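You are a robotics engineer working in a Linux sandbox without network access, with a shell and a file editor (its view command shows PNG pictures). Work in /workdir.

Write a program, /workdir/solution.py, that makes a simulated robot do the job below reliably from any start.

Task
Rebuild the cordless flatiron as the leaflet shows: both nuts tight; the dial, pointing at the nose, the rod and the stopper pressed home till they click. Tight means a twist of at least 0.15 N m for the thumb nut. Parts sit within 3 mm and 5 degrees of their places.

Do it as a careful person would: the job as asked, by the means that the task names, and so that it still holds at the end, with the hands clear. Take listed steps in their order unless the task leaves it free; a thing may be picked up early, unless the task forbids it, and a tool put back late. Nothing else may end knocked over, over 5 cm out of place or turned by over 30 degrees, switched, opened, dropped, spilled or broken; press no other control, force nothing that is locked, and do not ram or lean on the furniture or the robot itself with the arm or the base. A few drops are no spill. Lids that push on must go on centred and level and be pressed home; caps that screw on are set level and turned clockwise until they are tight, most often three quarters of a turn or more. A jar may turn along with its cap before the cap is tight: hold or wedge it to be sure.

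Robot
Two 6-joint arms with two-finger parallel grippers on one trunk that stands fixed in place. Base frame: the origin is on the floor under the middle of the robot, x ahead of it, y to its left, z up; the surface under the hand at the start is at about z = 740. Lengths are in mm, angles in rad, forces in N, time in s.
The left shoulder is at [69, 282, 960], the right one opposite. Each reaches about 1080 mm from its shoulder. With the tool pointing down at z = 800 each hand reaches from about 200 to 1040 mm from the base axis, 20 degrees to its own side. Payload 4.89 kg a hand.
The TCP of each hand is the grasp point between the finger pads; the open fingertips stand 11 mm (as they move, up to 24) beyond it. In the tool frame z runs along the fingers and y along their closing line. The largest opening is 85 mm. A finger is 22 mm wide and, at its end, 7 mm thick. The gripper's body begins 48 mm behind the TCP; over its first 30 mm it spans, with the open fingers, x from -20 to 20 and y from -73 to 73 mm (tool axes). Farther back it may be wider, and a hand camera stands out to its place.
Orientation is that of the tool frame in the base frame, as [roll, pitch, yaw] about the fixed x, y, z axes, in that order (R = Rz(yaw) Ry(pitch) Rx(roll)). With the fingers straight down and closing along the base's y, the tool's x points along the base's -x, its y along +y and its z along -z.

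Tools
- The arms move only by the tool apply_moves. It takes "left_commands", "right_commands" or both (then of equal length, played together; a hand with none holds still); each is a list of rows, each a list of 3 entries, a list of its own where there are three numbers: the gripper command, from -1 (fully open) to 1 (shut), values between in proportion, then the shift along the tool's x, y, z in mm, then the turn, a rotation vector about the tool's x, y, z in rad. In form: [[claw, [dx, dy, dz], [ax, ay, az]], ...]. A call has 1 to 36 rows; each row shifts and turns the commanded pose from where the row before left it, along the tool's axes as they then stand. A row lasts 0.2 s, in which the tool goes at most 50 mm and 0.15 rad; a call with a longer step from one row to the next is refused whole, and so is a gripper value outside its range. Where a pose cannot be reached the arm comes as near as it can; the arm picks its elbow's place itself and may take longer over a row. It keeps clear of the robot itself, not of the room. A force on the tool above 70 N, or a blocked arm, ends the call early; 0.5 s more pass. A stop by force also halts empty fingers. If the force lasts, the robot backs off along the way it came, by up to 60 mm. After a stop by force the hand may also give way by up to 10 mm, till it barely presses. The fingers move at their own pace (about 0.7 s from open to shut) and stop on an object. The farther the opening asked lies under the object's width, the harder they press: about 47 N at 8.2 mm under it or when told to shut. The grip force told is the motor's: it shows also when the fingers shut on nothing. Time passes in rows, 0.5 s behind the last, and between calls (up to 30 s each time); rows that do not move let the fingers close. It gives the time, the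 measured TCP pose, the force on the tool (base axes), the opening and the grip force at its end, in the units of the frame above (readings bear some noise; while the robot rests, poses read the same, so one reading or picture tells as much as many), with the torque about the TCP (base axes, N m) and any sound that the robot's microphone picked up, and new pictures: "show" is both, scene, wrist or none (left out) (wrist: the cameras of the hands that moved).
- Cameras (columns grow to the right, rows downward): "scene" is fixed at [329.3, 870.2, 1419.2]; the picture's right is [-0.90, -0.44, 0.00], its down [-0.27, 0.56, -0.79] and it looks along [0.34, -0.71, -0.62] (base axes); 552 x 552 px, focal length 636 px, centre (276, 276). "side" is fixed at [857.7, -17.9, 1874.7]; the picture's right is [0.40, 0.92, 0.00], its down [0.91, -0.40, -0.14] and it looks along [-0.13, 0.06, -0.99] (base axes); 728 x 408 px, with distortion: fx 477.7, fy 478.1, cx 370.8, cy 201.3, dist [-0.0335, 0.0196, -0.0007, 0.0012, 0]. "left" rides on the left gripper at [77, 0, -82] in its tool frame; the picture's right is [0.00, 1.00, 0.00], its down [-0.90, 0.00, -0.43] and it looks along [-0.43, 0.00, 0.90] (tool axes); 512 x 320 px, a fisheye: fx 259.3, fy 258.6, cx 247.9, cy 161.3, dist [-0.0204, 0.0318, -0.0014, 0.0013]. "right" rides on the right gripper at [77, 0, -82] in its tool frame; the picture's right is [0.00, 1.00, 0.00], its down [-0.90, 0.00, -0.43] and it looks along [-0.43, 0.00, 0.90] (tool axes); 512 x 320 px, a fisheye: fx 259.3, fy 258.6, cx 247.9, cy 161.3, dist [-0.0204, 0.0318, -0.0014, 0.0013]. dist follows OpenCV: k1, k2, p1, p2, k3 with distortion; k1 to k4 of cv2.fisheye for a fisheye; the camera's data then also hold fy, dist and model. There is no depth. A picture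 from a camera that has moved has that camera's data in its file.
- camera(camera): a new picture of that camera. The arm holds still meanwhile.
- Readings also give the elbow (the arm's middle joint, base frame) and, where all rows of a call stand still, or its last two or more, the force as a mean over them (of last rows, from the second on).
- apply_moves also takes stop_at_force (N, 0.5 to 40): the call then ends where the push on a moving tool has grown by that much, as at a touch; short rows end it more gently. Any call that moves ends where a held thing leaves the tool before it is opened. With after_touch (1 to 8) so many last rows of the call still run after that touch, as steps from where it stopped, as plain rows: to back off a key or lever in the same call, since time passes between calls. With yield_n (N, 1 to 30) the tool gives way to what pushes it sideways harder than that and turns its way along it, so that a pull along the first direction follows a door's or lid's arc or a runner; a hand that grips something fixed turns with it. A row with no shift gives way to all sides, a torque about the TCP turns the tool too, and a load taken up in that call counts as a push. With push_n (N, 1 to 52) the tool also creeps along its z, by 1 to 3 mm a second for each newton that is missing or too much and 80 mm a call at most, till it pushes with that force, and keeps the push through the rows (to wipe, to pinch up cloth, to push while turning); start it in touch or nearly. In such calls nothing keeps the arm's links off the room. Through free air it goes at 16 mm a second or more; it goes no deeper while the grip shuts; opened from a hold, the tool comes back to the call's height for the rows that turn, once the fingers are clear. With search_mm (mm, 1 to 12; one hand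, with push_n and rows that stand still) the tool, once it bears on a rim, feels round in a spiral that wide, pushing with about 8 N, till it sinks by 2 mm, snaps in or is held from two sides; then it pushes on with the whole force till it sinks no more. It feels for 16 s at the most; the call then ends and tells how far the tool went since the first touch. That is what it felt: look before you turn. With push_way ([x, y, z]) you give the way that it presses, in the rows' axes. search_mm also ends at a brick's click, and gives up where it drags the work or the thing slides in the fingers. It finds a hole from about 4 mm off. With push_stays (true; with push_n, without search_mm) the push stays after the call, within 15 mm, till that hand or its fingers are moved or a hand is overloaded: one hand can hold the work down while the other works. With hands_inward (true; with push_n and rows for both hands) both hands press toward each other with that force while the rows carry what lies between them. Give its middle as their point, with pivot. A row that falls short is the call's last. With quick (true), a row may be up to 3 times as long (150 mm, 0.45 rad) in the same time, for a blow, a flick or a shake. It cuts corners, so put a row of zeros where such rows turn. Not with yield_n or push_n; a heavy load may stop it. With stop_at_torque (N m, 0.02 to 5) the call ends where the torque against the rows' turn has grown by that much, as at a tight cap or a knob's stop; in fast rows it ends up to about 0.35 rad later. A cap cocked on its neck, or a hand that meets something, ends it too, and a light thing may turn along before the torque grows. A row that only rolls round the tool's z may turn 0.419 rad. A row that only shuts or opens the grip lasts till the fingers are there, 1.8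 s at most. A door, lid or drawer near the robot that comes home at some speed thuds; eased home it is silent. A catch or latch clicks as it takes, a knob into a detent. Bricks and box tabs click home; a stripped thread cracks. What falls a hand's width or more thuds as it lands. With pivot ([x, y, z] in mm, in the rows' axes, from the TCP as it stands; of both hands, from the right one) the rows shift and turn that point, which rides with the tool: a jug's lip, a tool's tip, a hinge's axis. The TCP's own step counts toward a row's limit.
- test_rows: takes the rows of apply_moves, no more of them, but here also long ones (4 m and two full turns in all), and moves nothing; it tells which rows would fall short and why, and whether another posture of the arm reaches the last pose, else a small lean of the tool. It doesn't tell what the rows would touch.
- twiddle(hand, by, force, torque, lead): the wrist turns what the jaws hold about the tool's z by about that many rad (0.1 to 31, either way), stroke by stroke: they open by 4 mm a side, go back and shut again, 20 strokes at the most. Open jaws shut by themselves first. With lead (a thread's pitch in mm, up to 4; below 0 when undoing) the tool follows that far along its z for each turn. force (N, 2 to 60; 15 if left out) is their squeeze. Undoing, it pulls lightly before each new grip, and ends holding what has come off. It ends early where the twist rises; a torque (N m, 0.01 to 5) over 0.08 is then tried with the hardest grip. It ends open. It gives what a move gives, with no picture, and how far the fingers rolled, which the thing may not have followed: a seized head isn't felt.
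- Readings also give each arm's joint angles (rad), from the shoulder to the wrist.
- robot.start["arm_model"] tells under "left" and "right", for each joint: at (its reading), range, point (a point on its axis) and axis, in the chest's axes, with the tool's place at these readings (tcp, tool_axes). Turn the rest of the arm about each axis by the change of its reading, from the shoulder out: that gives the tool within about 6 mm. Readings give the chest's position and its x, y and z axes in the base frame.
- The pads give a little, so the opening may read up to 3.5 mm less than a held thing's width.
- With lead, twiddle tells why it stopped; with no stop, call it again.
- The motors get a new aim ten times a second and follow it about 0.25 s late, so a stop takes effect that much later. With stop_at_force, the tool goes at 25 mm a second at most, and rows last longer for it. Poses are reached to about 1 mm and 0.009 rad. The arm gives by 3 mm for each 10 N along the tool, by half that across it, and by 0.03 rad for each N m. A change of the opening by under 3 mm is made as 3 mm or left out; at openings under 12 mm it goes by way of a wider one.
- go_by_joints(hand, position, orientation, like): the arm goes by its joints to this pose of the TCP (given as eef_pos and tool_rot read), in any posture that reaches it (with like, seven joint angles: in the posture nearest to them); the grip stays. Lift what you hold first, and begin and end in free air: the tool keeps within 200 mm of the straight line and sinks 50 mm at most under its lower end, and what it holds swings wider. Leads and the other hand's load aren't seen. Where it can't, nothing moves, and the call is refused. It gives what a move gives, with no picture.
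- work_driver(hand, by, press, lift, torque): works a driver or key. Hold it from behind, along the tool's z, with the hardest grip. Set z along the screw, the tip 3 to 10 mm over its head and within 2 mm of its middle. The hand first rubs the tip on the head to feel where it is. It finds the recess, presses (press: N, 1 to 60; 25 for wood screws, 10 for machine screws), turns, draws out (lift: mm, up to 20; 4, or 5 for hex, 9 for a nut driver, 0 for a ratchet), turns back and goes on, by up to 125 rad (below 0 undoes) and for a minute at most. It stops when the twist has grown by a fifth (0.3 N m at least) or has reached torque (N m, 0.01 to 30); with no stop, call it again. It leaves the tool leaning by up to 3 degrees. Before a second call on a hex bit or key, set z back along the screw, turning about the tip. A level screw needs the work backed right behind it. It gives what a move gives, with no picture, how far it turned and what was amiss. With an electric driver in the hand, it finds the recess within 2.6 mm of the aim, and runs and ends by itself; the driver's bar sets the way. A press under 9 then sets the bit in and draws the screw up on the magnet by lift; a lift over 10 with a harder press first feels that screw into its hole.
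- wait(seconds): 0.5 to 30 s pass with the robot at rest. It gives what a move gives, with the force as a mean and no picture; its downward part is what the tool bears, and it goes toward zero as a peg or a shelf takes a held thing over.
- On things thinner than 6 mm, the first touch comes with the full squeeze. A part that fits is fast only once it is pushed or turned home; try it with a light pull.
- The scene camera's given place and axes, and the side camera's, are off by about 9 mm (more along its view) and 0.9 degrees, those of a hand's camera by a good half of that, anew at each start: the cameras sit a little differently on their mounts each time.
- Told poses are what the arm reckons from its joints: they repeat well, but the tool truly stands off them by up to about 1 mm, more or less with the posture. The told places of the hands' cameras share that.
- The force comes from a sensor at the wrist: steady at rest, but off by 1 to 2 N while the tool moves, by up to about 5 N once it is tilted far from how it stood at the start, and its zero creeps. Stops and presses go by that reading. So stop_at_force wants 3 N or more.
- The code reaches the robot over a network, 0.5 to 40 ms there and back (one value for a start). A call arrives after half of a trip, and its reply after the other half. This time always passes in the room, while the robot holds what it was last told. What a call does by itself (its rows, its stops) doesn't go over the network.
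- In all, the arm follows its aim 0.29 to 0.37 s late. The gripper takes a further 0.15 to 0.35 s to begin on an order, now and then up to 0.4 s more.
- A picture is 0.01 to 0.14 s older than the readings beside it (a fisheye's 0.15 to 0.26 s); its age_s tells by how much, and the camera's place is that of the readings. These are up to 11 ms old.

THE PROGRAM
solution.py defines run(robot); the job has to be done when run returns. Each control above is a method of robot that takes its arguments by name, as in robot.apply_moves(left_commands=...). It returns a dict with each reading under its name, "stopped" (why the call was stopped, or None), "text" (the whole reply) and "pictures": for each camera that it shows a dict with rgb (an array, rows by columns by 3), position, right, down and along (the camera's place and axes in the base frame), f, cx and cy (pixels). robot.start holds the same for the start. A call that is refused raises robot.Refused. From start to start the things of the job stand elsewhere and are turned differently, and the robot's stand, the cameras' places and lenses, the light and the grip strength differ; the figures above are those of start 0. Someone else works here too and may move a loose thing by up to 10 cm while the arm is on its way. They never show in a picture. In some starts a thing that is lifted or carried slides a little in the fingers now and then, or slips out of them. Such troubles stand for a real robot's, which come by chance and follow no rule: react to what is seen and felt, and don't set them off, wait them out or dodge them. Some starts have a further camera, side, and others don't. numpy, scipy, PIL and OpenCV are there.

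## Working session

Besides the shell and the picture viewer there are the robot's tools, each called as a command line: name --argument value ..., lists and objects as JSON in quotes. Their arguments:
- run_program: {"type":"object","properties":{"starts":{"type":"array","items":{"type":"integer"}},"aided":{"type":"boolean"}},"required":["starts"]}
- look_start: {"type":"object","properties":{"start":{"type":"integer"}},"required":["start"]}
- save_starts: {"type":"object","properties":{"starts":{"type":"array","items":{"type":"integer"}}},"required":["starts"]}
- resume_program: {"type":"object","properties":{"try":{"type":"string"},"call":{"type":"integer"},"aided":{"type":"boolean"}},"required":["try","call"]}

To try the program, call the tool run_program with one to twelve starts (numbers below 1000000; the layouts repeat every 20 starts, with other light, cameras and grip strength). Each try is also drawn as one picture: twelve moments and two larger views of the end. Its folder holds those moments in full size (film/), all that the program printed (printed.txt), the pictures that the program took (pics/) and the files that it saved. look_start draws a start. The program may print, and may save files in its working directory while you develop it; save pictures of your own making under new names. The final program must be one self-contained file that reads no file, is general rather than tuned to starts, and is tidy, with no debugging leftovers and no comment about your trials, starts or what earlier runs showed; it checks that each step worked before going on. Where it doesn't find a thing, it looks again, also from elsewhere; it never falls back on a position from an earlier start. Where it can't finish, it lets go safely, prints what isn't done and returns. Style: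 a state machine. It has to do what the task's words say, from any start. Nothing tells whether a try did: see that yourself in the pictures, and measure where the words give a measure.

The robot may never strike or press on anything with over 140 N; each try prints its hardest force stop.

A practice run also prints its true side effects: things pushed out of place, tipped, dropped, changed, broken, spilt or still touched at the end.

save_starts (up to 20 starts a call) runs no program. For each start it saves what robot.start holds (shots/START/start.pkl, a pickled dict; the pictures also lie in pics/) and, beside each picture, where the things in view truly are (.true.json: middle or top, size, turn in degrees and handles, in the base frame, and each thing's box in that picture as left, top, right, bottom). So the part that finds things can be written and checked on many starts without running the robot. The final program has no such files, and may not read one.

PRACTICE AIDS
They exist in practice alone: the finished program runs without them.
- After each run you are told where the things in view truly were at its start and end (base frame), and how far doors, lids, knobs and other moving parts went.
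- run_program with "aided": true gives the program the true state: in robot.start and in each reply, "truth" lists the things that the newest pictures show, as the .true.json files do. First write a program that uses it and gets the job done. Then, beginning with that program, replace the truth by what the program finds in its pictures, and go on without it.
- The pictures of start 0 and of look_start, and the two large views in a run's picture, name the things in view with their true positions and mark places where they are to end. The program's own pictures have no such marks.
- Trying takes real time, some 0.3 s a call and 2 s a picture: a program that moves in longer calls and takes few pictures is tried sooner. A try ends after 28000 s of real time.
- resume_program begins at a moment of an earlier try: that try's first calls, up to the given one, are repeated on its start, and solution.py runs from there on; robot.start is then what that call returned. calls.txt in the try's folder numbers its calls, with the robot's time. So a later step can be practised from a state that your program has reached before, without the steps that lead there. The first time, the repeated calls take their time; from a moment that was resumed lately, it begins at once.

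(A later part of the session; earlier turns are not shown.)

```bash
cd /workdir/dev && cat src/30_vision.py
```

```text
# --------------------------------------------------------------------------
# Pictures, and fitting shapes to them
# --------------------------------------------------------------------------

CAMERA_MOUNT = frame((77, 0, -82), (-0.3487, -0.3487, 1.5420))
RELIEF_SIZE = 6.4
EDGE_CHANNELS = np.array([[0.30, 0.50, 0.20], [0.8, -0.8, 0.0], [0.3, 0.3, -0.6]], np.float32)


class Camera:
    """What is learnt about a hand camera: its pose on the hand and its colour cast."""

    def __init__(self):
        self.mount = CAMERA_MOUNT
        self.cast = np.array([0.0, 0.0, 5.0])

    def balance(self, views, points):
        """Takes the colour cast from points that lie mostly on the table's wood."""
        pixels = [(view, *view.project(points[view.shows(points)]).astype(int).T) for view in views]
        casts = np.concatenate([view.tone[rows, columns] for view, columns, rows in pixels]) - WOOD.colour[:3]
        burnt = np.concatenate([view.burnt[rows, columns] for view, columns, rows in pixels])
        self.cast = np.median(casts, axis=0)
        wood = (np.abs(casts - self.cast) < (0.14, 0.1, 0.6)).all(1) & ~burnt
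        if wood.any():
            self.cast[:2] = np.median(casts[wood, :2], axis=0)


class View:
    """A hand camera's picture with the pose and opening of the hand that took it."""

    def __init__(self, picture, camera, tool, width, carried=()):
        self.rgb = np.asarray(picture["rgb"])
        self.focal = np.array([picture["f"], picture.get("fy", picture["f"])])
        self.middle = np.array([picture["cx"], picture["cy"]])
        self.lens = np.r_[np.asarray(picture["dist"])[::-1], 1.0]
        self.size = np.array(self.rgb.shape[1::-1])
        self.camera, self.tool = camera, tool
        self.fingers = Thing(finger_shape(round(width)), tool)
        self.carried = carried
        self._orientations = {}

    @property
    def pose(self):
        return self.tool @ self.camera.mount

    @property
    def eye(self):
        return self.pose[:3, 3]

    def project(self, points):
        pose = self.pose
        local = (points - pose[:3, 3]) @ pose[:3, :3]
        radial = length(local[..., :2]) + 1e-9
        angle = np.arctan2(radial, local[..., 2])
        bent = angle * np.polyval(self.lens, np.minimum(angle, 1.3) ** 2)
        return local[..., :2] * (bent / radial)[..., None] * self.focal + self.middle

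    def ground(self, pixels, z):
        """Where the rays through these pixels come down to the height z."""
        flat = (np.asarray(pixels, float) - self.middle) / self.focal
        bent = angle = length(flat)
        for _ in range(4):
            angle = bent / np.polyval(self.lens, angle ** 2)
        local = np.concatenate([unit(flat) * np.sin(angle)[..., None], np.cos(angle)[..., None]], -1)
        rays = local @ self.pose[:3, :3].T
        return self.eye + rays * ((z - self.eye[2]) / np.minimum(rays[..., 2], -0.05))[..., None]

    def scale(self, point):
        """Pixels per mm at that point."""
        return self.focal[0] / length(point - self.eye)

    def inside(self, pixels, border=4):
        return (((pixels > border) & (pixels < self.size - 1 - border)).all(-1)
                & (length((pixels - self.middle) / self.focal) < 1.0))

    def shows(self, points, others=()):
        """Which points lie in the picture with nothing in front of them."""
        seen = self.inside(self.project(points))
        for thing, margin in [(near, 2.0) for near in (self.fingers, *self.carried)] + [(other, 0.0) for other in others]:
            seen[seen] = ~thing.hides(points[seen], self.eye, margin)
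        return seen

    def silhouette(self, things, margin=0):
        """The pixels that these things cover, grown by so many."""
        covered = np.zeros(self.rgb.shape[:2], np.uint8)
        for thing in things:
            for cloud in thing.shape.clouds:
                pixels = self.project(moved(thing.pose, cloud))
                pixels = pixels[length((pixels - self.middle) / self.focal) < 1.4]
                if len(pixels):
                    cv2.fillConvexPoly(covered, cv2.convexHull(pixels.round().astype(np.int32)), 1)
        return cv2.dilate(covered, disc(margin)) > 0

    @cached_property
    def open_pixels(self):
        """The pixels that show the room, not the fingers or the lens's rim."""
        pixels = np.indices(self.size).T
        return self.inside(pixels, 1) & ~self.silhouette([self.fingers, *self.carried], 12)

    @cached_property
    def tone(self):
        """The logarithms of red over green, of blue over green, and of green."""
        logs = np.log(cv2.GaussianBlur(self.rgb.astype(np.float32), (0, 0), 1.0) + 6)
        return logs @ np.array([[1, 0, 0], [-1, -1, 1], [0, 1, 0]], np.float32)

    @cached_property
    def burnt(self):
        """The pixels whose red is overexposed."""
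        return cv2.blur(self.rgb[..., 0], (3, 3)) > 246

    @cached_property
    def colours(self):
        """The tone without cast and overexposure, and fourthly how much lighter it is than the table nearby."""
        tone = self.tone - self.camera.cast.astype(np.float32)
        lightness = tone[..., 2] + 0.7 * tone[..., 1] + 0.35  # alike for wood and felt, and near zero
        table = (self.open_pixels & (np.abs(lightness) < 0.42)).astype(np.float32)
        nearby = cv2.GaussianBlur(table * lightness, (0, 0), 20) / (cv2.GaussianBlur(table, (0, 0), 20) + 0.02)
        warm = np.minimum(-0.6 * tone[self.burnt, 1], WOOD.colour[0])
        tone[self.burnt, 0] = np.maximum(tone[self.burnt, 0], warm)
        tone[(self.rgb[..., 1] > 240) & (self.rgb[..., 2] > 222), :2] = NEUTRAL.colour[:2]
        return np.dstack([tone, lightness - nearby])

    def likeness(self, paint):
        """How much each pixel looks like this paint, from 0 to 1."""
        misfit = (self.colours - np.float32(paint.colour)) / np.float32(paint.spread)
        return 1 / (1 + (misfit * misfit).sum(2) ** 3)

    def grey_contrast(self, clear, fine, coarse):
        """How much lighter spots of grey are than the grey around them, as is the top of a grey thing on felt."""
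        grey = cv2.erode(np.float32(clear * (self.likeness(ANY_GREY) > 0.5)), disc(2))
        near, wide = (cv2.GaussianBlur(grey * self.tone[..., 2], (0, 0), blur)
                      / (cv2.GaussianBlur(grey, (0, 0), blur) + 1e-4) for blur in (fine, coarse))
        return grey * np.tanh((near - wide) / 0.15)

    @cached_property
    def relief(self):
        return self.grey_contrast(self.open_pixels, 0.7, RELIEF_SIZE)

    def slopes(self, blur):
        """The colour gradient along columns and along rows."""
        image = cv2.GaussianBlur(self.rgb.astype(np.float32) @ EDGE_CHANNELS.T, (0, 0), blur)
        return [cv2.Scharr(image, cv2.CV_32F, dx, 1 - dx, scale=1 / 32) for dx in (1, 0)]

    @cached_property
    def fine_slopes(self):
        return self.slopes(0.6)

    @cached_property
    def grain(self):
        """The gradient that noise alone makes."""
        return max(0.5, float(np.median(length(self.fine_slopes[0][::3, ::3]))))

    def orientations(self, blur):
        """Edge directions as doubled angles; long where an edge is distinct."""
        if blur not in self._orientations:
            gx, gy = self.slopes(blur)
            xx, yy, xy = (gx * gx).sum(2), (gy * gy).sum(2), (gx * gy).sum(2)
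            floor = (2.0 * self.grain / blur) ** 2 + 0.5 * cv2.GaussianBlur(xx + yy, (0, 0), 2 * blur)
            self._orientations[blur] = np.stack([xx - yy, 2 * xy], -1) / (xx + yy + floor)[..., None]
        return self._orientations[blur]


def disc(radius):
    return cv2.getStructuringElement(cv2.MORPH_ELLIPSE, (2 * round(radius) + 1,) * 2)


def sample(image, pixels, kind=cv2.INTER_LINEAR):
    return cv2.remap(image, np.asarray(pixels, np.float32), None, kind)


def outline(view, thing):
    """The edges that face the camera: points, pixels, normals, pixel lengths, and which must show."""
    points, steps, left, right, is_mark = thing.shape.edges
    eye = moved(inverse(thing.pose), view.eye)
    sight = unit(eye - points)
    facing_left, facing_right = (sight * left).sum(1), (sight * right).sum(1)
    sure = (facing_left * facing_right < 0) | (is_mark & (facing_left > 0.15))
    crease = (np.minimum(facing_left, facing_right) > 0.2) & ((left * right).sum(1) < 0.5)
    keep = np.flatnonzero(sure | crease)
    if len(thing.shape.solids) > 1:
        keep = keep[~thing.shape.hides(points[keep] + 1.5 * sight[keep], eye, -0.02)]
    points = moved(thing.pose, points[keep])
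    pixels = view.project(points)
    along = (view.project(points + 0.1 * steps[keep] @ thing.pose[:3, :3].T) - pixels) * 10
    return points, pixels, unit(along[:, ::-1] * (1, -1)), length(along), sure[keep]


class Matches:
    """The picture's edges that lie within `reach` pixels of a thing's outline."""

    def __init__(self, view, thing, others, reach):
        points, pixels, normals, sizes, sure = outline(view, thing)
        seen = view.shows(points + 1.5 * unit(view.eye - points), others)
        self.view = view
        self.expected = np.minimum(sizes, 3.0)[sure].sum()
        self.points, self.sure, self.weights = points[seen], sure[seen], np.minimum(sizes[seen], 3.0)
        pixels, normals = pixels[seen], normals[seen]
        self.slopes = np.stack([((view.project(self.points + 0.1 * axis) - pixels) * normals).sum(1) * 10
                                for axis in (X, Y, Z)], 1)
        self.offsets = self.strengths = np.zeros((0, 3))
        if seen.any():
            self._scan(pixels, normals, reach)

    def _scan(self, pixels, normals, reach):
        """Keeps the three strongest edges along each normal."""
        steps = np.arange(-reach - 0.5, reach + 0.6, 0.5)
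        grid = pixels[:, None] + steps[:, None] * normals[:, None]
        gx, gy = (sample(slope, grid, cv2.INTER_CUBIC) for slope in self.view.fine_slopes)
        nx, ny = normals[:, None, :1], normals[:, None, 1:]
        across, along = length(gx * nx + gy * ny), length(gy * nx - gx * ny)
        before, here, after = across[:, :-2], across[:, 1:-1], across[:, 2:]
        peaks = np.where((here > before) & (here >= after), np.maximum(here - along[:, 1:-1], 0), 0)
        places = steps[1:-1] + np.clip(0.25 * (after - before) / (2 * here - before - after + 1e-6), -0.3, 0.3)
        best = np.argsort(-peaks, axis=1)[:, :3]
        self.offsets, self.strengths = np.take_along_axis(places, best, 1), np.take_along_axis(peaks, best, 1)

    def rows(self, about):
        """Pixels of offset per shift and turn of the thing, in the axes of the pose `about`."""
        turning = np.cross(self.points - about[:3, 3], self.slopes)
        return np.hstack([self.slopes @ about[:3, :3], turning @ about[:3, :3]])

    def choose(self, expected, spread):
        """The likeliest edge for each piece: its offset and how far to trust it (0 to 1)."""
        nearness = np.exp(-0.5 * ((self.offsets - expected[:, None]) / spread) ** 2)
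        pick = np.arange(len(nearness)), np.argmax(nearness * self.strengths, axis=1)
        strength = self.strengths[pick]
        floor = 2.0 * self.view.grain + 0.15 * self.strengths[:, 0]
        return self.offsets[pick], nearness[pick] * strength ** 2 / (strength ** 2 + floor ** 2)


def solve(matches, rows, prior_offset, prior_spread, reach):
    """Robust least squares for a step that brings outlines onto the pictures' edges."""
    stiffness = 1 / np.asarray(prior_spread, float) ** 2
    step = np.zeros(len(stiffness))
    for spread in np.geomspace(max(0.6 * reach, 0.8), max(0.2 * reach, 0.7), 5):
        normal, right_side = np.diag(stiffness), -stiffness * prior_offset
        for match, row in zip(matches, rows):
            offsets, trust = match.choose(row @ step, spread)
            weighted = row.T * (trust * match.weights * np.where(match.sure, 1.0, 0.4))
            normal += weighted @ row
            right_side += weighted @ offsets
        step = np.linalg.solve(normal, right_side)
    return step


def support(thing, views, others=()):
    """The share of the thing's outline that the pictures show as edges."""
    found = seen = whole = 0.0
    for view in views:
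        match = Matches(view, thing, others, 2.0)
        trust = match.choose(np.zeros(len(match.points)), 0.8)[1]
        found += (trust * match.weights)[match.sure].sum()
        seen += match.weights[match.sure].sum()
        whole = max(whole, match.expected if len(match.points) else 0.0)
    return found / max(seen, 0.3 * whole, 10.0)


FLAT = (30, 30, 0.02, 1e-4, 1e-4, 0.5)
STANDING = (30, 30, 1, 1e-4, 1e-4, 0.5)
SEATED = (1, 1, 1, 0.01, 0.01, 0.1)
FREE = (10, 10, 10, 0.3, 0.3, 0.3)
AS_GRIPPED = (3, 0.5, 0.03, 1e-4, 1e-4, 0.1)
BETWEEN_PADS = (5, 0.5, 5, 0.01, 0.2, 0.05)


def fit(thing, views, freedom, others=(), reaches=(5, 3, 2), axes=np.eye(3)):
    """The thing moved onto its edges; `freedom` tells how far it may shift and turn in these axes."""
    fitted = Thing(thing.shape, thing.pose)
    total = np.zeros(6)
    for reach in reaches:
        about = frame(fitted.centre, axes)
        matches = [Matches(view, fitted, others, reach) for view in views]
        step = solve(matches, [match.rows(about) for match in matches], total, freedom, reach)
        fitted.pose = about @ frame(step[:3], step[3:]) @ inverse(about) @ fitted.pose
        total += step
    fitted.score = support(fitted, views, others)
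    return fitted


def likeliest(things):
    return max(things, key=lambda thing: thing.score)


def evidence(thing, views):
    """The length of edge that the thing explains; it tells apart ways of lying that share an outline."""
    return (thing.score - 0.25) * sum(Matches(view, thing, (), 1.0).expected for view in views)


def settle(thing, views, usual, wider, jolts, others=(), axes=np.eye(3), gain=0.12):
    """Fits the thing within its usual freedom, unless it fits clearly better within the wider one."""
    plain = fit(thing, views, usual, others, (8, 4, 3, 2), axes)
    about = frame(plain.centre, axes)
    starts = [plain.pose] + [about @ jolt @ inverse(about) @ plain.pose for jolt in jolts if plain.score < 0.6]
    free = likeliest(fit(Thing(thing.shape, pose), views, wider, others, (8, 5, 3, 2), axes) for pose in starts)
    return free if free.score > plain.score + gain else plain


def agreement(view, thing, shifts):
    """How well the picture's edges run along the thing's outline, for each shift over the table."""
    size = thing.shape.radius * view.scale(thing.centre)
    blur = 1.0 if size < 25 else 1.5 if size < 45 else 2.0 if size < 110 else 3.0
    points, pixels, normals, sizes, sure = outline(view, thing)
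    used = np.flatnonzero(sure)[::1 + sure.sum() // 120]
    points, pixels, (nx, ny), weights = points[used], pixels[used], normals[used].T, np.sqrt(sizes[used])
    motion = np.stack([view.project(points + axis) - pixels for axis in (X, Y)], 1)
    seen = sample(view.orientations(blur), pixels[:, None] + shifts[:, :2] @ motion)
    wanted = np.stack([nx * nx - ny * ny, 2 * nx * ny], 1) * (weights / weights.sum())[:, None]
    return np.einsum("psk,pk->s", seen, wanted.astype(np.float32))


def shading(view, thing, shifts):
    """How well the picture's light and shade match those of a grey thing lit from above, for each shift."""
    middle, half = view.project(thing.centre), int(1.3 * thing.shape.radius * view.scale(thing.centre))
    pixels = np.indices((2 * half + 1,) * 2).T + middle - half
    away = length((view.ground(pixels, thing.corners[:, 2].min()) - thing.centre)[..., :2])
    light = np.ascontiguousarray(1 - 3 / (1 + (away / 10) ** 2) ** 1.5, np.float32)
    for hull in sorted(thing.shape.hulls, key=lambda hull: -length(moved(thing.pose, hull.points.mean(0)) - view.eye)):
        faces, normals = moved(thing.pose, hull.points)[hull.simplices], hull.equations[:, :3] @ thing.pose[:3, :3].T
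        facing = (normals * (view.eye - faces[:, 0])).sum(1) > 0
        for corners, up in zip(np.int32(16 * (view.project(faces[facing]) - pixels[0, 0])), normals[facing, 2]):
            cv2.fillConvexPoly(light, corners, up, shift=4)
    near, wide = (cv2.GaussianBlur(light, (0, 0), blur)[::2, ::2].ravel() for blur in (1.6, RELIEF_SIZE))
    wanted = np.tanh(5 * (near - wide))
    seen = sample(view.relief, pixels[::2, ::2].reshape(-1, 1, 2) + view.project(thing.centre + shifts) - middle)
    return unit(wanted) @ seen / np.sqrt((seen * seen + 0.08).sum(0))


def scan(views, shape, poses, radius, keep=3, rating=agreement):
    """Slides each pose over the table by up to `radius`; returns those that are rated best."""
    steps = np.linspace(-radius, radius, max(21, int(0.7 * radius)))
    shifts = box(steps, steps, [0])
    shifts = shifts[length(shifts) <= radius]
    results = []
    for pose in poses:
        scores = np.mean([rating(view, Thing(shape, pose), shifts) for view in views], axis=0)
        results.append(Thing(shape, shifted(pose, shifts[scores.argmax()]), scores.max()))
    best = []
    for result in sorted(results, key=lambda thing: -thing.score):
        if len(best) < keep and all(gap(result.pose, other.pose)[1] > 0.4 for other in best):
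            best.append(result)
    return best


def fit_by_shading(thing, views):
    poses = [turned(thing.pose, yaw * DEG * Z, thing.centre) for yaw in range(-10, 11, 5)]
    return scan(views, thing.shape, poses, 5, 1, shading)[0]


def sighting(view, thing, others, radius):
    """Matches for a thing that this view may show up to `radius` mm off its place."""
    seen = fit(scan([view], thing.shape, [thing.pose], radius)[0], [view], FLAT, others, (4, 2))
    match = Matches(view, seen, others, 2)
    displaced = match.points - moved(thing.pose @ inverse(seen.pose), match.points)
    match.offsets = match.offsets + (match.slopes * displaced).sum(1, keepdims=True)
    match.weights = match.weights * (seen.score > 0.3)
    return match


def calibrate(camera, views, things, others):
    """Finds the camera's true pose on the hand from views of things that lie flat, and corrects their poses."""
    spreads = np.r_[[5] * 3, [0.012] * 3, 3, [30, 30, 0.3] * len(things)]
    total = np.zeros(len(spreads))
    pairs = [(view, index) for view in views for index, thing in enumerate(things)
             if view.shows(thing.corners, others).mean() > 0.7]
    for radius, reach in ((18, 25), (8, 6), (0, 2.5), (0, 2)):
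        matches, rows = [], []
        for view, index in pairs:
            thing, around = things[index], things[:index] + things[index + 1:] + others
            match = sighting(view, thing, around, radius) if radius else Matches(view, thing, around, reach)
            row = np.zeros((len(match.points), len(spreads)))
            own = match.rows(frame(thing.centre))
            row[:, :6], row[:, 6] = -match.rows(view.pose), own[:, 2]
            row[:, 7 + 3 * index:10 + 3 * index] = own[:, [0, 1, 5]]
            matches.append(match)
            rows.append(row)
        step = solve(matches, rows, total, spreads, reach)
        total += step
        camera.mount = camera.mount @ frame(step[:3], step[3:6])
        for thing, (dx, dy, yaw) in zip(things, step[7:].reshape(-1, 3)):
            thing.pose = shifted(turned(thing.pose, yaw * Z, thing.centre), (dx, dy, step[6]))
```

```bash
cd /workdir/dev && cat src/50_room.py src/60_planning.py
```

```text
# --------------------------------------------------------------------------
# The room as far as it is known, and ways through it
# --------------------------------------------------------------------------

LEDGES = (SOLE_RIM, SOLE_TOP + 6, SOLE_TOP + 9, SKIRT_TOP, SKIRT_TOP + DIAL.high[2], SHELF_TOP, TANK_TOP, HANDLE_TOP)
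TILTS = [frame(turn=25 * DEG * axis) for axis in (X, -X, Y, -Y)]


class Room:
    """The table and the things on it."""

    def __init__(self):
        self.table = 740.0
        self.things, self.last_seen, self.built = {}, {}, ()
        self.right_wall, self.back_wall = -np.inf, np.inf
        self.top = self.bare = np.zeros(GRID.shape[:2], bool)

    def others(self, *names):
        return [thing for name, thing in self.things.items() if name not in names]

    @contextmanager
    def including(self, thing):
        """Counts the thing among the obstacles for a while."""
        self.things["passing"] = thing
        try:
            yield thing
        finally:
            del self.things["passing"]

    @property
    def trays(self):
        return [thing for name, thing in self.things.items() if name in TRAYS]

    def on_tray(self, points):
        inside = [(np.abs(moved(inverse(tray.pose), points)) < TRAY.high)[..., :2].all(-1) for tray in self.trays]
        return np.any(inside, axis=0)

    def iron_height(self, points):
        """How high the iron's topmost ledge is under each point; 0 beside it."""
        ground = np.reshape(points * (1, 1, 0) + self.table * Z, (-1, 3))
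        heights = np.zeros(len(ground))
        for ledge in LEDGES if self.built else ():
            heights[self.things["soleplate"].distance(ground + ledge * Z, 1) < 0.2] = ledge
        return heights.reshape(points.shape[:-1])

    def floor(self, point):
        """The height of what lies under this point: the table, a tray or the iron."""
        return self.table + max(TRAY_FLOOR * self.on_tray(point), self.iron_height(point))

    def map_table(self, views):
        """Finds how far the table's top reaches and where it is bare."""
        wood = cv2.morphologyEx(chart(views, WOOD, self.table), cv2.MORPH_OPEN, disc(3))
        if wood.max() > 0.85:
            low, high = np.percentile(GRID[wood > 0.85], [0.2, 99.8], axis=0)
            self.top, self.bare = ((GRID >= low) & (GRID <= high)).all(-1), wood > 0.65
            self.right_wall, self.back_wall = low[1], high[0]

    def accounted_for(self, name):
        """The things whose colours are not to be taken for this one's; of the iron, only its grey parts."""
        if not KINDS[name].loose or not self.built:
            return self.others(name, *TRAYS * KINDS[name].loose)
        showing = self.built[2:] or self.built
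        return self.others(name, "soleplate", *TRAYS) + [
            Thing(KINDS[part].shape, self.things["soleplate"].pose @ frame(PARTS[part].seat))
            for part in showing if {KINDS[name].paint, KINDS[part].paint} <= {WHITE, NEUTRAL, BLACK}]

    def traces(self, name, views):
        """A chart of where the views show the colour of this thing; on felt, its white pointer shows the dial."""
        kind, known = KINDS[name], self.accounted_for(name)
        heights = self.table + kind.chart_height + kind.loose * self.iron_height(GRID)[..., None]
        share = chart(views, kind.paint, heights, known)
        if name == "dial":
            share = np.where(self.on_tray(GRID), share, 2 * kind.painted * chart(views, NEUTRAL, heights, known))
        elif name == "stopper":
            bumps = np.maximum(*[chart(views, None, self.table + height, known) for height in (21, 29)])
            share = np.where(self.on_tray(GRID), cv2.dilate(np.clip(5 * bumps - 0.6, 0, 1), disc(1)), share)
        return share * cv2.erode(self.top.astype(np.uint8), disc(10 * kind.loose), borderValue=0)

    def guesses(self, name, views, rests, near=None):
        """Ways in which the views may show the thing; with `near`, only in that neighbourhood."""
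        kind = KINDS[name]
        poses = rest_poses(kind, rests)
        allowed = self.top & (near is None or length((GRID - near)[..., :2]) < 130)
        places = list(itertools.islice(blobs(self.traces(name, views), kind.shape, poses, allowed), 5))
        if near is not None and not any(length((place - near)[:2]) < 8 and strength > 0.8 * kind.painted
                                        for place, strength, _ in places):
            places.append((near * (1, 1, 0), 0.8 * kind.painted, poses))
        found = [thing for place in places for thing in self.guesses_at(name, views, 2 + len(rests), *place)]
        return sorted(itertools.filterfalse(self.within_iron, found), key=lambda thing: -thing.score)

    def guesses_at(self, name, views, keep, place, strength, poses):
        """The best ways to lay the thing on a place where its colour shows with that strength."""
        kind = KINDS[name]
        known, radius = self.others(name, *TRAYS * kind.loose), 11 + 0.13 * kind.shape.radius
        poses = [shifted(pose, place + self.floor(place) * Z) for pose in poses]
        chosen = best_views(views, Thing(kind.shape, poses[0]), known)
        chosen = [view for view in chosen if view.camera is chosen[0].camera]
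        if len(chosen) < (2 if name == "stopper" else 1):
            return []
        if self.camouflaged(name, place):
            return [fit_by_shading(scan(chosen, kind.shape, poses, radius, 1, shading)[0], chosen)]
        found = [fit(guess, chosen, FLAT, known) for guess in scan(chosen, kind.shape, poses, radius, keep)]
        return [Thing(kind.shape, thing.pose, thing.score * min(1.0, strength / kind.painted)) for thing in found]

    def within_iron(self, thing):
        skin = moved(thing.pose, thing.shape.skin)
        return bool(self.built) and (self.things["soleplate"].distance(skin) < -1).mean() > 0.2

    def camouflaged(self, name, place):
        """Whether the thing lies grey on grey there, so that its shading shows it better than its outline."""
        return name == "stopper" and self.on_tray(place)

    def refit(self, name, views, others, reaches=(5, 3, 2)):
        """The thing as these views show it, near to where it was."""
        thing = self.things[name]
        if self.camouflaged(name, thing.centre):
            return fit_by_shading(thing, views)
        return fit(thing, views, FLAT, others, reaches)

    def find(self, name, views, near=None, fallen=False):
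        """Searches the views for a thing; forgets it where they do not show it."""
        kind = KINDS[name]
        found = self.guesses(name, views, kind.rests + kind.upsets * fallen, near)
        return self.note(name, found[0] if found and found[0].score > kind.least * (0.7 if fallen else 1) else None)

    def measure(self, name, views, fallen=False):
        """Finds in close-ups just how a thing lies, even if it is upset or leans on something."""
        kind, near, others = KINDS[name], self.things[name].centre, self.others(name)
        found = self.guesses(name, views, kind.rests, near)
        if kind.upsets and (fallen or not found or found[0].score < 0.5):
            found = self.guesses(name, views, kind.rests + kind.upsets, near)
        rivals = [thing for thing in found if length(thing.centre - found[0].centre) < kind.shape.radius
                  and (found[0].score < 0.6 or thing.score > found[0].score - 0.1)]
        rivals = [self.leaning(thing, views, others) or thing for thing in rivals[:4]]
        rivals = [thing for thing in rivals if thing.score > max(kind.least + 0.1, likeliest(rivals).score - 0.1)]
        best = max(rivals, key=lambda thing: evidence(thing, views), default=None)
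        if best:
            self.bare[cells_near(best, 12)] = best in found
            if name in SHOWS_UNDERSIDE and self.reversed(name, best, views):
                best.pose = turned(best.pose, np.pi * best.pose[:3, 1], best.centre)
            if not kind.period:
                best.pose = unrolled(best.pose)
        return self.note(name, best)

    def leaning(self, thing, views, others):
        """The thing as it leans on something, if the views clearly show that it does."""
        propped = self.propped(thing)
        free = settle(thing, views, FLAT, FREE, TILTS, others, gain=0.03 if propped else 0.15)
        if free.score > thing.score and np.abs(free.corners - thing.corners)[:, 2].max() > (1 if propped else 5):
            return free
        thing.score = max(thing.score, free.score)
        return None

    def reversed(self, name, thing, views):
        """Whether the thing's faces are the other way round; on edge they are taken to be as it was laid down."""
        if thing.pose[2, 2] > 0.99:
            return all(SHOWS_UNDERSIDE[name](thing, view) for view in views)
        return thing.pose[:2, 2] @ self.things[name].pose[:2, 2] < -0.7

    def note(self, name, thing):
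        """Records where a thing is, or with None that it is missing; tells which."""
        self.things.pop(name, None)
        if thing:
            self.things[name], self.last_seen[name] = thing, thing.centre
        return bool(thing)

    def propped(self, thing):
        """Whether the thing would reach into a tray if it lay like that."""
        return min(tray.distance(moved(thing.pose, thing.shape.skin)).min() for tray in self.trays) < -1.2

    def lies_plainly(self, name):
        """Whether the thing is well seen and rests on a flat surface, so that its height and tilt are certain."""
        thing = self.things[name]
        level = any(length(thing.pose[2, :3] - frame(turn=rest)[2, :3]) < 0.01 for rest in KINDS[name].rests)
        return level and thing.score > 0.45 and not self.propped(thing)

    def refresh(self, views, *spared):
        """Looks again for the parts that should be in these views but are not where they were."""
        for name, thing in list(self.things.items()):
            others = self.others(name, *TRAYS)
            shown = [view for view in views if view.scale(thing.centre) > 1 and view.shows(thing.corners, others).all()]
            if KINDS[name].loose and name not in spared and shown:
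                if self.refit(name, shown, others).score < max(KINDS[name].least, 0.6 * thing.score):
                    self.find(name, views, thing.centre)

    def follow_trays(self, views, point):
        """Corrects the pose of a tray near this point if the views clearly show it elsewhere."""
        others = self.others(*TRAYS)
        for tray in self.trays:
            if tray.distance([point])[0] < 40:
                poses = [turned(tray.pose, yaw * DEG * Z, point) for yaw in range(-12, 13, 2)]
                seen = likeliest(fit(scan(views, tray.shape, [pose], 40)[0], views, FLAT, others) for pose in poses)
                if seen.score > support(tray, views, others) + 0.22:
                    tray.pose = seen.pose

    def add_blocks(self, views):
        """Gives the two wooden blocks to the tray, and the end of it, where the views show them."""
        tops = [mark.mean(0) + (10, 10, 0) for mark in FITTINGS_TRAY.marks[1:]]
        wood = chart(views, WOOD, self.table + 20)
        options = [(tray, tray.pose @ frame(turn=yaw * Z)) for tray in self.trays for yaw in (0, np.pi)]
        tray, pose = max(options, key=lambda option: sum(wood[cell_of(top)] for top in moved(option[1], tops)))
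        tray.shape, tray.pose = FITTINGS_TRAY, pose

    def openness(self, name):
        """How far each cell is from the table's edge and from everything but the named thing."""
        taken = [cells_near(thing, 3) for thing in self.others(name)]
        free = self.bare & self.top & ~np.any(taken, axis=0)
        return cv2.distanceTransform(np.pad(free, 1).astype(np.uint8), cv2.DIST_L2, 5)[1:-1, 1:-1] * CELL

    def free_spot(self, name, wish, space):
        """A bare place near the wish that takes the part, lying along x, if possible with that much space about it."""
        half = (KINDS[name].shape.high - KINDS[name].shape.low) / 2
        stretch = max(0, round((half[0] - half[1]) / CELL))
        room = cv2.erode(self.openness(name), np.ones((2 * stretch + 1, 1)))
        lack = 4 * np.maximum(0, space - room) + 40 * np.maximum(0, half[1:].max() + 30 - room)
        cost = length(GRID[..., :2] - wish) + lack
        spot = GRID[np.unravel_index(cost.argmin(), cost.shape)]
        return spot + self.floor(spot) * Z

    def room_for(self, body, ignore=(), within=30.0):
        """How far a body stays from the things on the table."""
        skin, least = moved(body.pose, body.shape.skin), within
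        for thing in self.others(*ignore):
            if length(thing.centre - body.centre) < thing.shape.radius + body.shape.radius + least:
                near = thing.distance(skin, least + 25).min()
                if near < least + 25:
                    least = min(least, near, body.distance(moved(thing.pose, thing.shape.skin), within).min())
        return least

    def clearance(self, arm, tool, width, load=None, ignore=(), spare=0.0):
        """How far arm, hand and load stay from everything; -inf if the pose is out of reach."""
        links = arm.links(tool, spare)
        if links is None:
            return -np.inf
        hand = Thing(gripper_shape(round(width)), tool)
        gaps = [self._within_walls(links) - LINK_RADIUS, self._within_walls(hand.corners),
                self.room_for(hand, ignore), arm.room_to_partner(tool)]
        gaps += [thing.distance(links, 90).min() - LINK_RADIUS for thing in self.others(*ignore)]
        if load is not None:
            carried = Thing(load.shape, tool @ load.pose)
            gaps += [self._within_walls(carried.corners), self.room_for(carried, ignore)]
        return min(gaps)

    def _within_walls(self, points):
        return min(points[:, 2].min() - self.table, points[:, 1].min() - self.right_wall,
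                   self.back_wall - points[:, 0].max())

    def route(self, arm, goal, **pace):
        """The lowest way to the goal that keeps clear of everything: up, across and down."""
        start = arm.aim

        def free(pose):
            return self.clearance(arm, pose, arm.width, arm.load)

        def raised(pose, height):
            """As near to that height as the arm gets; if need be, nearer to the shoulder."""
            rise = max(0.0, height - pose[2, 3])
            inward = unit((arm.base - pose[:3, 3]) * (1, 1, 0))
            options = [shifted(pose, rise * (Z + slant * inward)) for slant in (0, 0.3, 0.6)]
            return next((option for option in options if arm.links(option) is not None), options[0])

        ample = min(18.0, 3 + 0.2 * gap(start, goal)[0] + 20 * gap(start, goal)[1])
        at_start, at_goal = min(free(start) - 1.5, 2.0), min(free(goal) - 1.5, 2.0)
        for wanted, height in itertools.product((ample, 3), min(start[2, 3], goal[2, 3]) + np.arange(0, 330, 25)):
            top_start, top_goal = raised(start, height), raised(goal, height)
            legs = [(top_start, top_goal, wanted), (start, top_start, at_start), (top_goal, goal, at_goal)]
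            if all(free(pose) >= need for a, b, need in legs for pose in arm.line(a, b, 90, 0.6)):
                corners = [start, top_start, top_goal, goal]
                legs = [arm.line(a, b, **pace) for a, b in itertools.pairwise(corners) if not np.allclose(a, b)]
                return [pose for leg in legs for pose in leg] or [goal]
        raise Setback(f"no clear way for the {arm.side} arm")


# --------------------------------------------------------------------------
# Choosing grasps and viewpoints
# --------------------------------------------------------------------------

# The gap between each open finger and the part, the sideways slack to everything else, and what that costs.
LEEWAYS = ((9, 5, 0), (6, 3, 1), (4, 2, 2.5), (2.5, 1, 5), (2, 0, 9))


def leeway(room, arm, tool, width, ignore):
    """The opening with which the hand can come down to this pose or leave it, and its cost (inf if none)."""
    def clear(shift, opening):
        return room.clearance(arm, shifted(tool, shift), opening, ignore=ignore) > 0.5

    if clear(0 * Z, width):
        side = unit(tool[:3, 1] * (1, 1, 0))
        nudges = [a * side + b * np.cross(Z, side) for a in (1, -1) for b in (1, -1)]
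        for space, slack, cost in LEEWAYS:
            opening = min(width + 2 * space, FULL_OPENING)
            if all(clear(shift, opening) for shift in [slack * nudge for nudge in nudges] + [12 * Z, 30 * Z, 55 * Z]):
                return opening, cost
    return width + 4, np.inf


def strain(arm, tool):
    """A cost for wrist angles far from the easy ones."""
    yaw, lean = attitude(tool)
    return 0.5 * wrapped(yaw - arm.heading(tool)) ** 2 + (np.inf if length(lean) > 56 * DEG else length(lean))


def cheapest(options, surcharge):
    """The (cost, option) that is least once the slow `surcharge` is added, or (inf, None)."""
    best = (np.inf, None)
    for cost, option in sorted(options, key=lambda pair: pair[0]):
        if cost >= best[0]:
            break
        best = min(best, (cost + surcharge(option), option), key=lambda pair: pair[0])
    return best


def choose_release(room, arm, name, grasp_pose, width, goals):
    """The cost and tool pose that best put the part at one of the goals, each a (cost, pose)."""
    tools = [(cost + strain(arm, goal @ grasp_pose), goal @ grasp_pose) for cost, goal in goals]
    return cheapest(tools, lambda tool: 0.5 * leeway(room, arm, tool, width, (name,))[1])


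def grasping_tool(thing, grasp):
    tip = frame(fingertip(grasp.width) * Z)
    return thing.pose @ grasp.pose @ tip @ frame(-abs(grasp.cant) * grasp.width * 0.7 * Z, grasp.cant * X) @ inverse(tip)


def choose_grasp(room, arm, name, candidates, goals, ignore=()):
    """The grasp with which the part can best be taken and put at one of the goals, or None."""
    thing = room.things[name]

    def surcharge(grasp):
        cost = leeway(room, arm, grasping_tool(thing, grasp), grasp.width, (name, *ignore))[1]
        return cost if cost == np.inf else cost + choose_release(room, arm, name, grasp.pose, grasp.width, goals)[0]

    slope = 0.4 if KINDS[name].period else 0.15
    level = [grasp for grasp in candidates if abs(thing.pose[2, :3] @ grasp.pose[:3, 1]) < slope]
    return cheapest([(grasp.cost + strain(arm, grasping_tool(thing, grasp)), grasp) for grasp in level], surcharge)[1]


def choose_nudge(room, arm, name, ignore=()):
    """The poses between which the shut fingertips can best push the part into the open, or None."""
    thing, openness, ignore = room.things[name], room.openness(name), (name, *ignore)
    foot, top = thing.corners[:, 2].min(), thing.corners[:, 2].max()
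    skin, options = moved(thing.pose, thing.shape.skin) - thing.centre, []
    for yaw, height, aside, flip in itertools.product(ANY_YAW, (2.5, 6.5, 12.5), (0, 5, -5), (0, 180)):
        ahead, left = frame(turn=yaw * DEG * Z)[:3, :2].T
        behind, beside = skin @ -ahead, np.abs(skin @ left - aside)
        tip = (thing.centre - (behind.max() + 15) * ahead + aside * left) * (1, 1, 0) + (foot + height) * Z
        start = tool_pose(tip + fingertip(0) * Z, (yaw + flip) * DEG)
        meets = foot + height < top - 2.5 and beside[behind > behind.max() - 6].min() < 7
        for way in (20, 35, 50) if meets else ():
            gain = min(openness[cell_of(thing.centre + way * ahead)], thing.shape.radius + 25)
            cost = strain(arm, start) + 0.1 * way + 0.5 * height + abs(aside) - gain
            options.append((cost, (start, shifted(start, (way + 4) * ahead))))

    def surcharge(option):
        start, end = option
        shifts = np.linspace(0, (end - start)[:3, 3], 10)
        if not all(room.clearance(arm, shifted(start, shift), 0, ignore=ignore) > 1 for shift in [*shifts, 25 * Z]):
            return np.inf
        spaces = [room.room_for(Thing(thing.shape, shifted(thing.pose, shift + 2 * Z)), ignore, 2) for shift in shifts]
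        return 10 * (2 - np.mean(spaces)) if min(spaces) > min(spaces[0], 0) - 1 else np.inf

    return cheapest(options, surcharge)[1]


def choose_brace(room, arm, point, away):
    """A pose in which the shut fingertips rest on the point and the hand leans outward and away from the other."""
    options = []
    for lean, share, flip in itertools.product((35, 42, 50), (0, 0.5, 1, 2), (1, -1)):
        side = unit(arm.outward * Y + share * away)
        tool = tool_pose(point, np.arctan2(*(-flip * side[1::-1]))) @ frame(turn=flip * -lean * DEG * Y)
        tool = tool @ frame((-flip * 11, 0, -fingertip(0)))
        free = min(room.clearance(arm, tool, 0, ignore=("soleplate",), spare=1),
                   room.clearance(arm, tool @ frame(-75 * Z), 0, spare=1))
        options.append((free - 3 * strain(arm, tool), tool))
    worth, tool = max(options, key=lambda option: option[0])
    if worth < 0:
        raise Setback("there is no room to steady the iron")
    return tool


def view_pose(target, distance, yaw=0.0, back=0.0, off_axis=0.0):
    """The tool pose whose camera has the target in view; `back` leans the camera toward looking straight down."""
    tool = tool_pose((0, 0, 0), yaw) @ frame(turn=back * Y)
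    ahead = distance * np.array([0, np.sin(off_axis), np.cos(off_axis)])
    return shifted(tool, target - moved(tool @ CAMERA_MOUNT, ahead))


def viewpoints_around(thing):
    distance = 135 + thing.shape.radius
    return [view_pose(thing.centre, distance + farther, yaw * DEG, back * DEG, off_axis * DEG)
            for farther in (0, 70) for yaw in (0, 50, -50, 100, -100)
            for back, off_axis in ((0, -12), (0, 12), (25, 15))]


def viewpoints_beside(tool, side):
    """Poses to one side for a hand that holds something and is to stay turned as it is."""
    return [shifted(tool, shift) for shift in box((-50, 0, 50, 100), side * np.array([90, 130, 170]), [0])]


def choose_viewpoints(room, arm, thing, candidates, count=2):
    """Clear poses that show much of the thing, large, and from different sides."""
    skin = moved(thing.pose, thing.shape.skin[::1 + len(thing.shape.skin) // 80])
    others = [other for other in room.others(*TRAYS) if other is not thing]
    options = []
    for tool in candidates:
        if room.clearance(arm, tool, arm.width, arm.load, spare=1) > 12:
            view = arm.preview(tool)
            sights = unit(view.eye - skin)
            worth = (0.05 + view.shows(skin + 3 * sights, others).mean()) ** 2 * view.scale(thing.centre)
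            options.append((worth, unit(sights.mean(0)), tool))
    chosen, here = [], arm.aim
    while options and len(chosen) < count:
        _, sight, here = max(options, key=lambda option: option[0] / (4 + len(arm.line(here, option[2])) * ROW_TIME))
        options = [(worth * min(1.0, length(other - sight) / 0.55) ** 2, other, tool) for worth, other, tool in options]
        chosen.append(here)
    return chosen
```

```bash
cd /workdir/dev && head -270 src/70_job.py
```

```text
# --------------------------------------------------------------------------
# The job
# --------------------------------------------------------------------------

SURVEY_PLACES = ((560, 330), (750, 330), (750, 110), (560, 110))
CALIBRATION_VIEWS = ((0, -15, 260), (80, -10, 250), (80, 25, 220), (0, 25, 200), (-80, 25, 220), (-80, -10, 250))
WORK_PLACE = (600, 0)
STAGING_PLACE = (520, 240)
SLIDES = [frame(shift, pitch * DEG * Y) for shift in (0 * Z, 6 * Z, 6 * X, -6 * X) for pitch in (0, 12, -12)]
NUT_TORQUE = 0.25
THREAD_PITCH = 1.0
BRACE_DISTANCE = 116.0
TRIES_PER_PART = 12


class State(Enum):
    SURVEY = auto()
    CALIBRATE = auto()
    SEARCH = auto()
    FIND = auto()
    PLAN = auto()
    NUDGE = auto()
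    GRIP = auto()
    SET_DOWN = auto()
    MOUNT = auto()
    PRESS = auto()
    SCREW = auto()
    CHECK = auto()
    RECOVER = auto()
    FINISH = auto()
    DONE = auto()


@dataclass
class Step:
    """What is known of the work on the present part."""
    places: list = None
    fallen: bool = False
    close_ups: list = ()
    grasp: Grasp = None
    purpose: State = None
    push: tuple = None
    spurned: tuple = ()
    hold: np.ndarray = None
    regrips: int = 0
    second_go: bool = False
    on_iron: bool = False
    fast: bool = False
    tries: int = 0
    failed: State = None
    trouble: str = "no grasp served"


class Job:
    """The state machine: each state has a method of its name, which returns the next state."""

    def __init__(self, robot):
        self.robot, self.room = robot, Room()
        self.arms = left, right = Arm(robot, "left"), Arm(robot, "right")
        left.partner, right.partner = right, left
        self.arm, self.uncalibrated = right, list(self.arms)
        self.to_do, self.overview, self.step = list(PARTS), [], Step()

    def run(self):
        state = State.SURVEY
        while state is not State.DONE:
            if self.step.tries >= TRIES_PER_PART:
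                state = State.FINISH
            try:
                state = getattr(self, state.name.lower())()
            except (Setback, self.robot.Refused) as trouble:
                self.step.tries, self.step.trouble = self.step.tries + 1, str(trouble)
                self.step.failed, state = state, State.RECOVER

    @property
    def name(self):
        return self.to_do[0]

    @property
    def part(self):
        return PARTS[self.name]

    @property
    def iron(self):
        return self.room.things["soleplate"]

    @property
    def seat(self):
        return self.iron.pose @ frame(self.part.seat)

    @property
    def holding(self):
        return self.arm.squeeze > 2 and self.arm.width > self.arm.opening + 0.5

    def confirm_hold(self):
        if not self.holding:
            raise Setback(f"the {self.name} has slipped out of the fingers")

    # ---- moving and looking

    def go(self, goal, arm=None):
        arm = arm or self.arm
        stopped = arm.follow(self.room.route(arm, goal), settle=2)
        if stopped:
            raise Setback(f"the {arm.side} arm stopped on its way: {stopped}")
        arm.trim()

    def park(self, arm):
        if gap(arm.tool, arm.rest)[0] > 10:
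            self.go(arm.rest, arm)

    def use(self, arm):
        """Makes this the working arm, with the other one out of its way."""
        self.park(arm.partner)
        self.arm = arm

    def arm_for(self, point):
        left, right = self.arms
        return left if point[1] > 150 else right

    def look(self, tool):
        """A picture from this pose; it also tells anew how a carried part sits in the fingers."""
        self.go(tool)
        view = self.arm.picture()
        if self.arm.load:
            self.check_load(view)
        return view

    def look_from_first(self, tools, space):
        """A list with the picture from the first of these poses that has so much space, if any has."""
        arm = self.arm
        clear = (tool for tool in tools if self.room.clearance(arm, tool, arm.width, arm.load, spare=1) > space)
        return [self.look(tool) for tool in itertools.islice(clear, 1)]

    def look_at(self, thing, candidates=None, count=2):
        tools = choose_viewpoints(self.room, self.arm, thing, candidates or viewpoints_around(thing), count)
        if not tools:
            raise Setback("there is no clear place to look from")
        return [self.look(tool) for tool in tools]

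    def check_load(self, view):
        """Measures how the part sits in the fingers; of pictures that agree, the clearest counts."""
        arm, step, others = self.arm, self.step, self.room.others(*TRAYS)
        before = Thing(arm.load.shape, view.tool @ arm.load.pose, arm.load.score)
        usual = BETWEEN_PADS if before.shape.radius > 45 else AS_GRIPPED
        held = settle(before, [view], usual, BETWEEN_PADS, SLIDES, others, view.tool[:3, :3])
        if held.score < 0.3:
            raise Setback(f"the {self.name} does not show between the fingers as it should")
        if support(before, [view], others) > held.score - 0.12:
            held = likeliest([before, held])
        view.carried, arm.load = [held], Thing(held.shape, inverse(view.tool) @ held.pose, held.score)
        slide = gap(inverse(step.hold), inverse(arm.load.pose))[0]
        if step.regrips < 2 and (slide > self.part.give or length(step.hold[:3, 2] - arm.load.pose[:3, 2]) > 7 * DEG):
            step.regrips += 1
            raise Setback(f"the {self.name} has slid in the fingers")

    def locate_iron(self, views):
        """Measures where the iron stands, searching ever farther from where it stood."""
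        iron, others = self.iron, self.room.others("soleplate", *TRAYS)
        best = fit(iron, views, STANDING, others, (8, 4, 3, 2))
        for shifts, yaws in (((0,), range(-12, 13, 3)), (range(-80, 81, 40), range(-32, 33, 4))):
            if best.score < 0.5:
                poses = [shifted(turned(iron.pose, yaw * DEG * Z, iron.centre), shift)
                         for yaw in yaws for shift in box(shifts, shifts, [0])]
                best = likeliest([best, fit(scan(views, iron.shape, poses, 28)[0], views, STANDING, others)])
        if best.score < 0.4:
            raise Setback("the iron is not where it was")
        iron.pose, iron.score = shifted(best.pose, (self.room.table - best.pose[2, 3]) * Z), best.score

    def find_on_iron(self, views):
        """The part as it sits in its place, or higher up on its pin."""
        kind, others = KINDS[self.name], self.room.others(self.name, *TRAYS)
        seated = fit(Thing(kind.shape, self.seat), views, SEATED, others, (4, 3, 2))
        if seated.score > 0.55:
            return seated
        poses = [self.seat @ frame(height * Z, yaw * DEG * Z) for yaw in (range(-24, 25, 8) if kind.period else (0,))
                 for height in np.arange(3, self.part.entry - self.part.seat[2] + 3, 4)]
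        higher = likeliest(fit(guess, views, FREE, others) for guess in scan(views, kind.shape, poses, 4))
        return higher if higher.score > seated.score + 0.12 else seated

    def let_go(self):
        """Opens the fingers as far as there is room and lifts them clear of the part."""
        arm, room, name = self.arm, self.room, self.name
        thing, arm.load = Thing(arm.load.shape, arm.tool @ arm.load.pose), None
        room.note(name, thing)
        self.step.places = None
        self.step.on_iron = bool(self.room.built) and length((thing.pose - self.seat)[:2, 3]) < 25
        arm.set_opening(leeway(room, arm, shifted(arm.tool, 2 * Z), self.step.grasp.width, (name,))[0])
        self.withdraw(arm)

    def withdraw(self, arm):
        """Lifts the hand and what it holds straight up until they are clear of everything; an empty hand then opens."""
        widths = [arm.width] if arm.load else [arm.width, 0, FULL_OPENING]
        rise = next((rise for rise in range(0, 150, 10) if all(
            self.room.clearance(arm, shifted(arm.aim, rise * Z), width, arm.load) > 25 for width in widths)), 45)
        stopped = rise and arm.rise(rise)
        if not arm.load and arm.opening < FULL_OPENING:
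            arm.set_opening(FULL_OPENING)
        return stopped

    def put_down_here(self):
        self.arm.lower(self.room.table + 20, 25, 4)
        self.arm.bear_down(3)
        self.let_go()

    # ---- states

    def survey(self):
        """Looks over the table from high up and finds the large things."""
        self.overview = []
        for arm in self.arms:
            self.use(arm)
            places = [tool_pose((x - 30 * self.step.tries, arm.outward * y, 1060)) for x, y in SURVEY_PLACES]
            views = [self.look(tool) for tool in [arm.rest] + places]
            arm.camera.balance(views, box(range(420, 580, 5), range(-400, 400, 5), [self.room.table]))
            self.overview += views
        self.room.map_table(self.overview)
        for name in KINDS:
            if name not in ("dial", "stopper") and not self.room.find(name, self.overview) and not KINDS[name].loose:
                raise Setback(f"the {name} is nowhere to be seen")
        self.room.add_blocks(self.overview)
        self.room.bare |= cells_near(self.iron, 45)
        self.uncalibrated = list(self.arms)
        return State.CALIBRATE

    def calibrate(self):
        """Views an arm's tray from several sides, to learn its camera and to see the small parts."""
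        arm, room = self.uncalibrated[-1], self.room
        self.use(arm)
        target = max(room.trays, key=lambda tray: arm.outward * tray.centre[1]).centre
        views = [view for view in self.overview if view.camera is arm.camera]
        for yaw, back, distance in CALIBRATION_VIEWS:
            poses = (view_pose(target - nearer * X, distance, yaw * DEG, back * DEG) for nearer in range(20, 320, 30))
            views += self.look_from_first(poses, 25)
        things = room.others("leaflet", "rod", "stopper", *TRAYS)
        calibrate(arm.camera, views, things, [room.things["leaflet"]])
        for name, thing in room.things.items():
            chosen = best_views(views, thing, count=4)
            if thing not in things and chosen and arm.outward * thing.centre[1] > -100:
                room.things[name] = fit(scan(chosen, thing.shape, [thing.pose], 16)[0], chosen, FLAT)
        for name in self.to_do:
            known = room.things.get(name)
            if not known or known.score < 0.55:
                found = room.guesses(name, views[-len(CALIBRATION_VIEWS):], KINDS[name].rests)
                if found and found[0].score > (known.score if known else KINDS[name].least):
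                    room.note(name, found[0])
        self.uncalibrated.pop()
        return State.CALIBRATE if self.uncalibrated else State.FIND

    def search(self):
        """Looks for the part where it was last seen, then place by place all over the table."""
        room, name, step = self.room, self.name, self.step
        if step.places is None:
            last = room.last_seen.get(name, room.trays[0].centre)
            places = [*box(range(310, 900, 190), range(-450, 600, 250), [room.table])]
            places = sorted((place for place in places if room.top[cell_of(place)]), key=lambda p: length(p - last))
            step.places = [last] + [tray.centre for tray in room.trays if not step.fallen] + places
        while step.places:
            patch = Thing(SEARCH_PATCH, frame((*step.places.pop(0)[:2], room.table)))
            self.use(self.arm_for(patch.centre))
            views = [self.look(tool) for tool in choose_viewpoints(room, self.arm, patch, viewpoints_around(patch))]
            room.refresh(views)
            if views and room.find(name, views, fallen=step.fallen):
                return State.FIND
        step.places, step.tries, step.fallen, step.on_iron = None, step.tries + 2, True, bool(self.room.built)
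        raise Setback(f"the {name} is nowhere to be seen")

    def find(self):
        """Takes a close look at the next part and measures how it lies."""
        room, name, step = self.room, self.name, self.step
```

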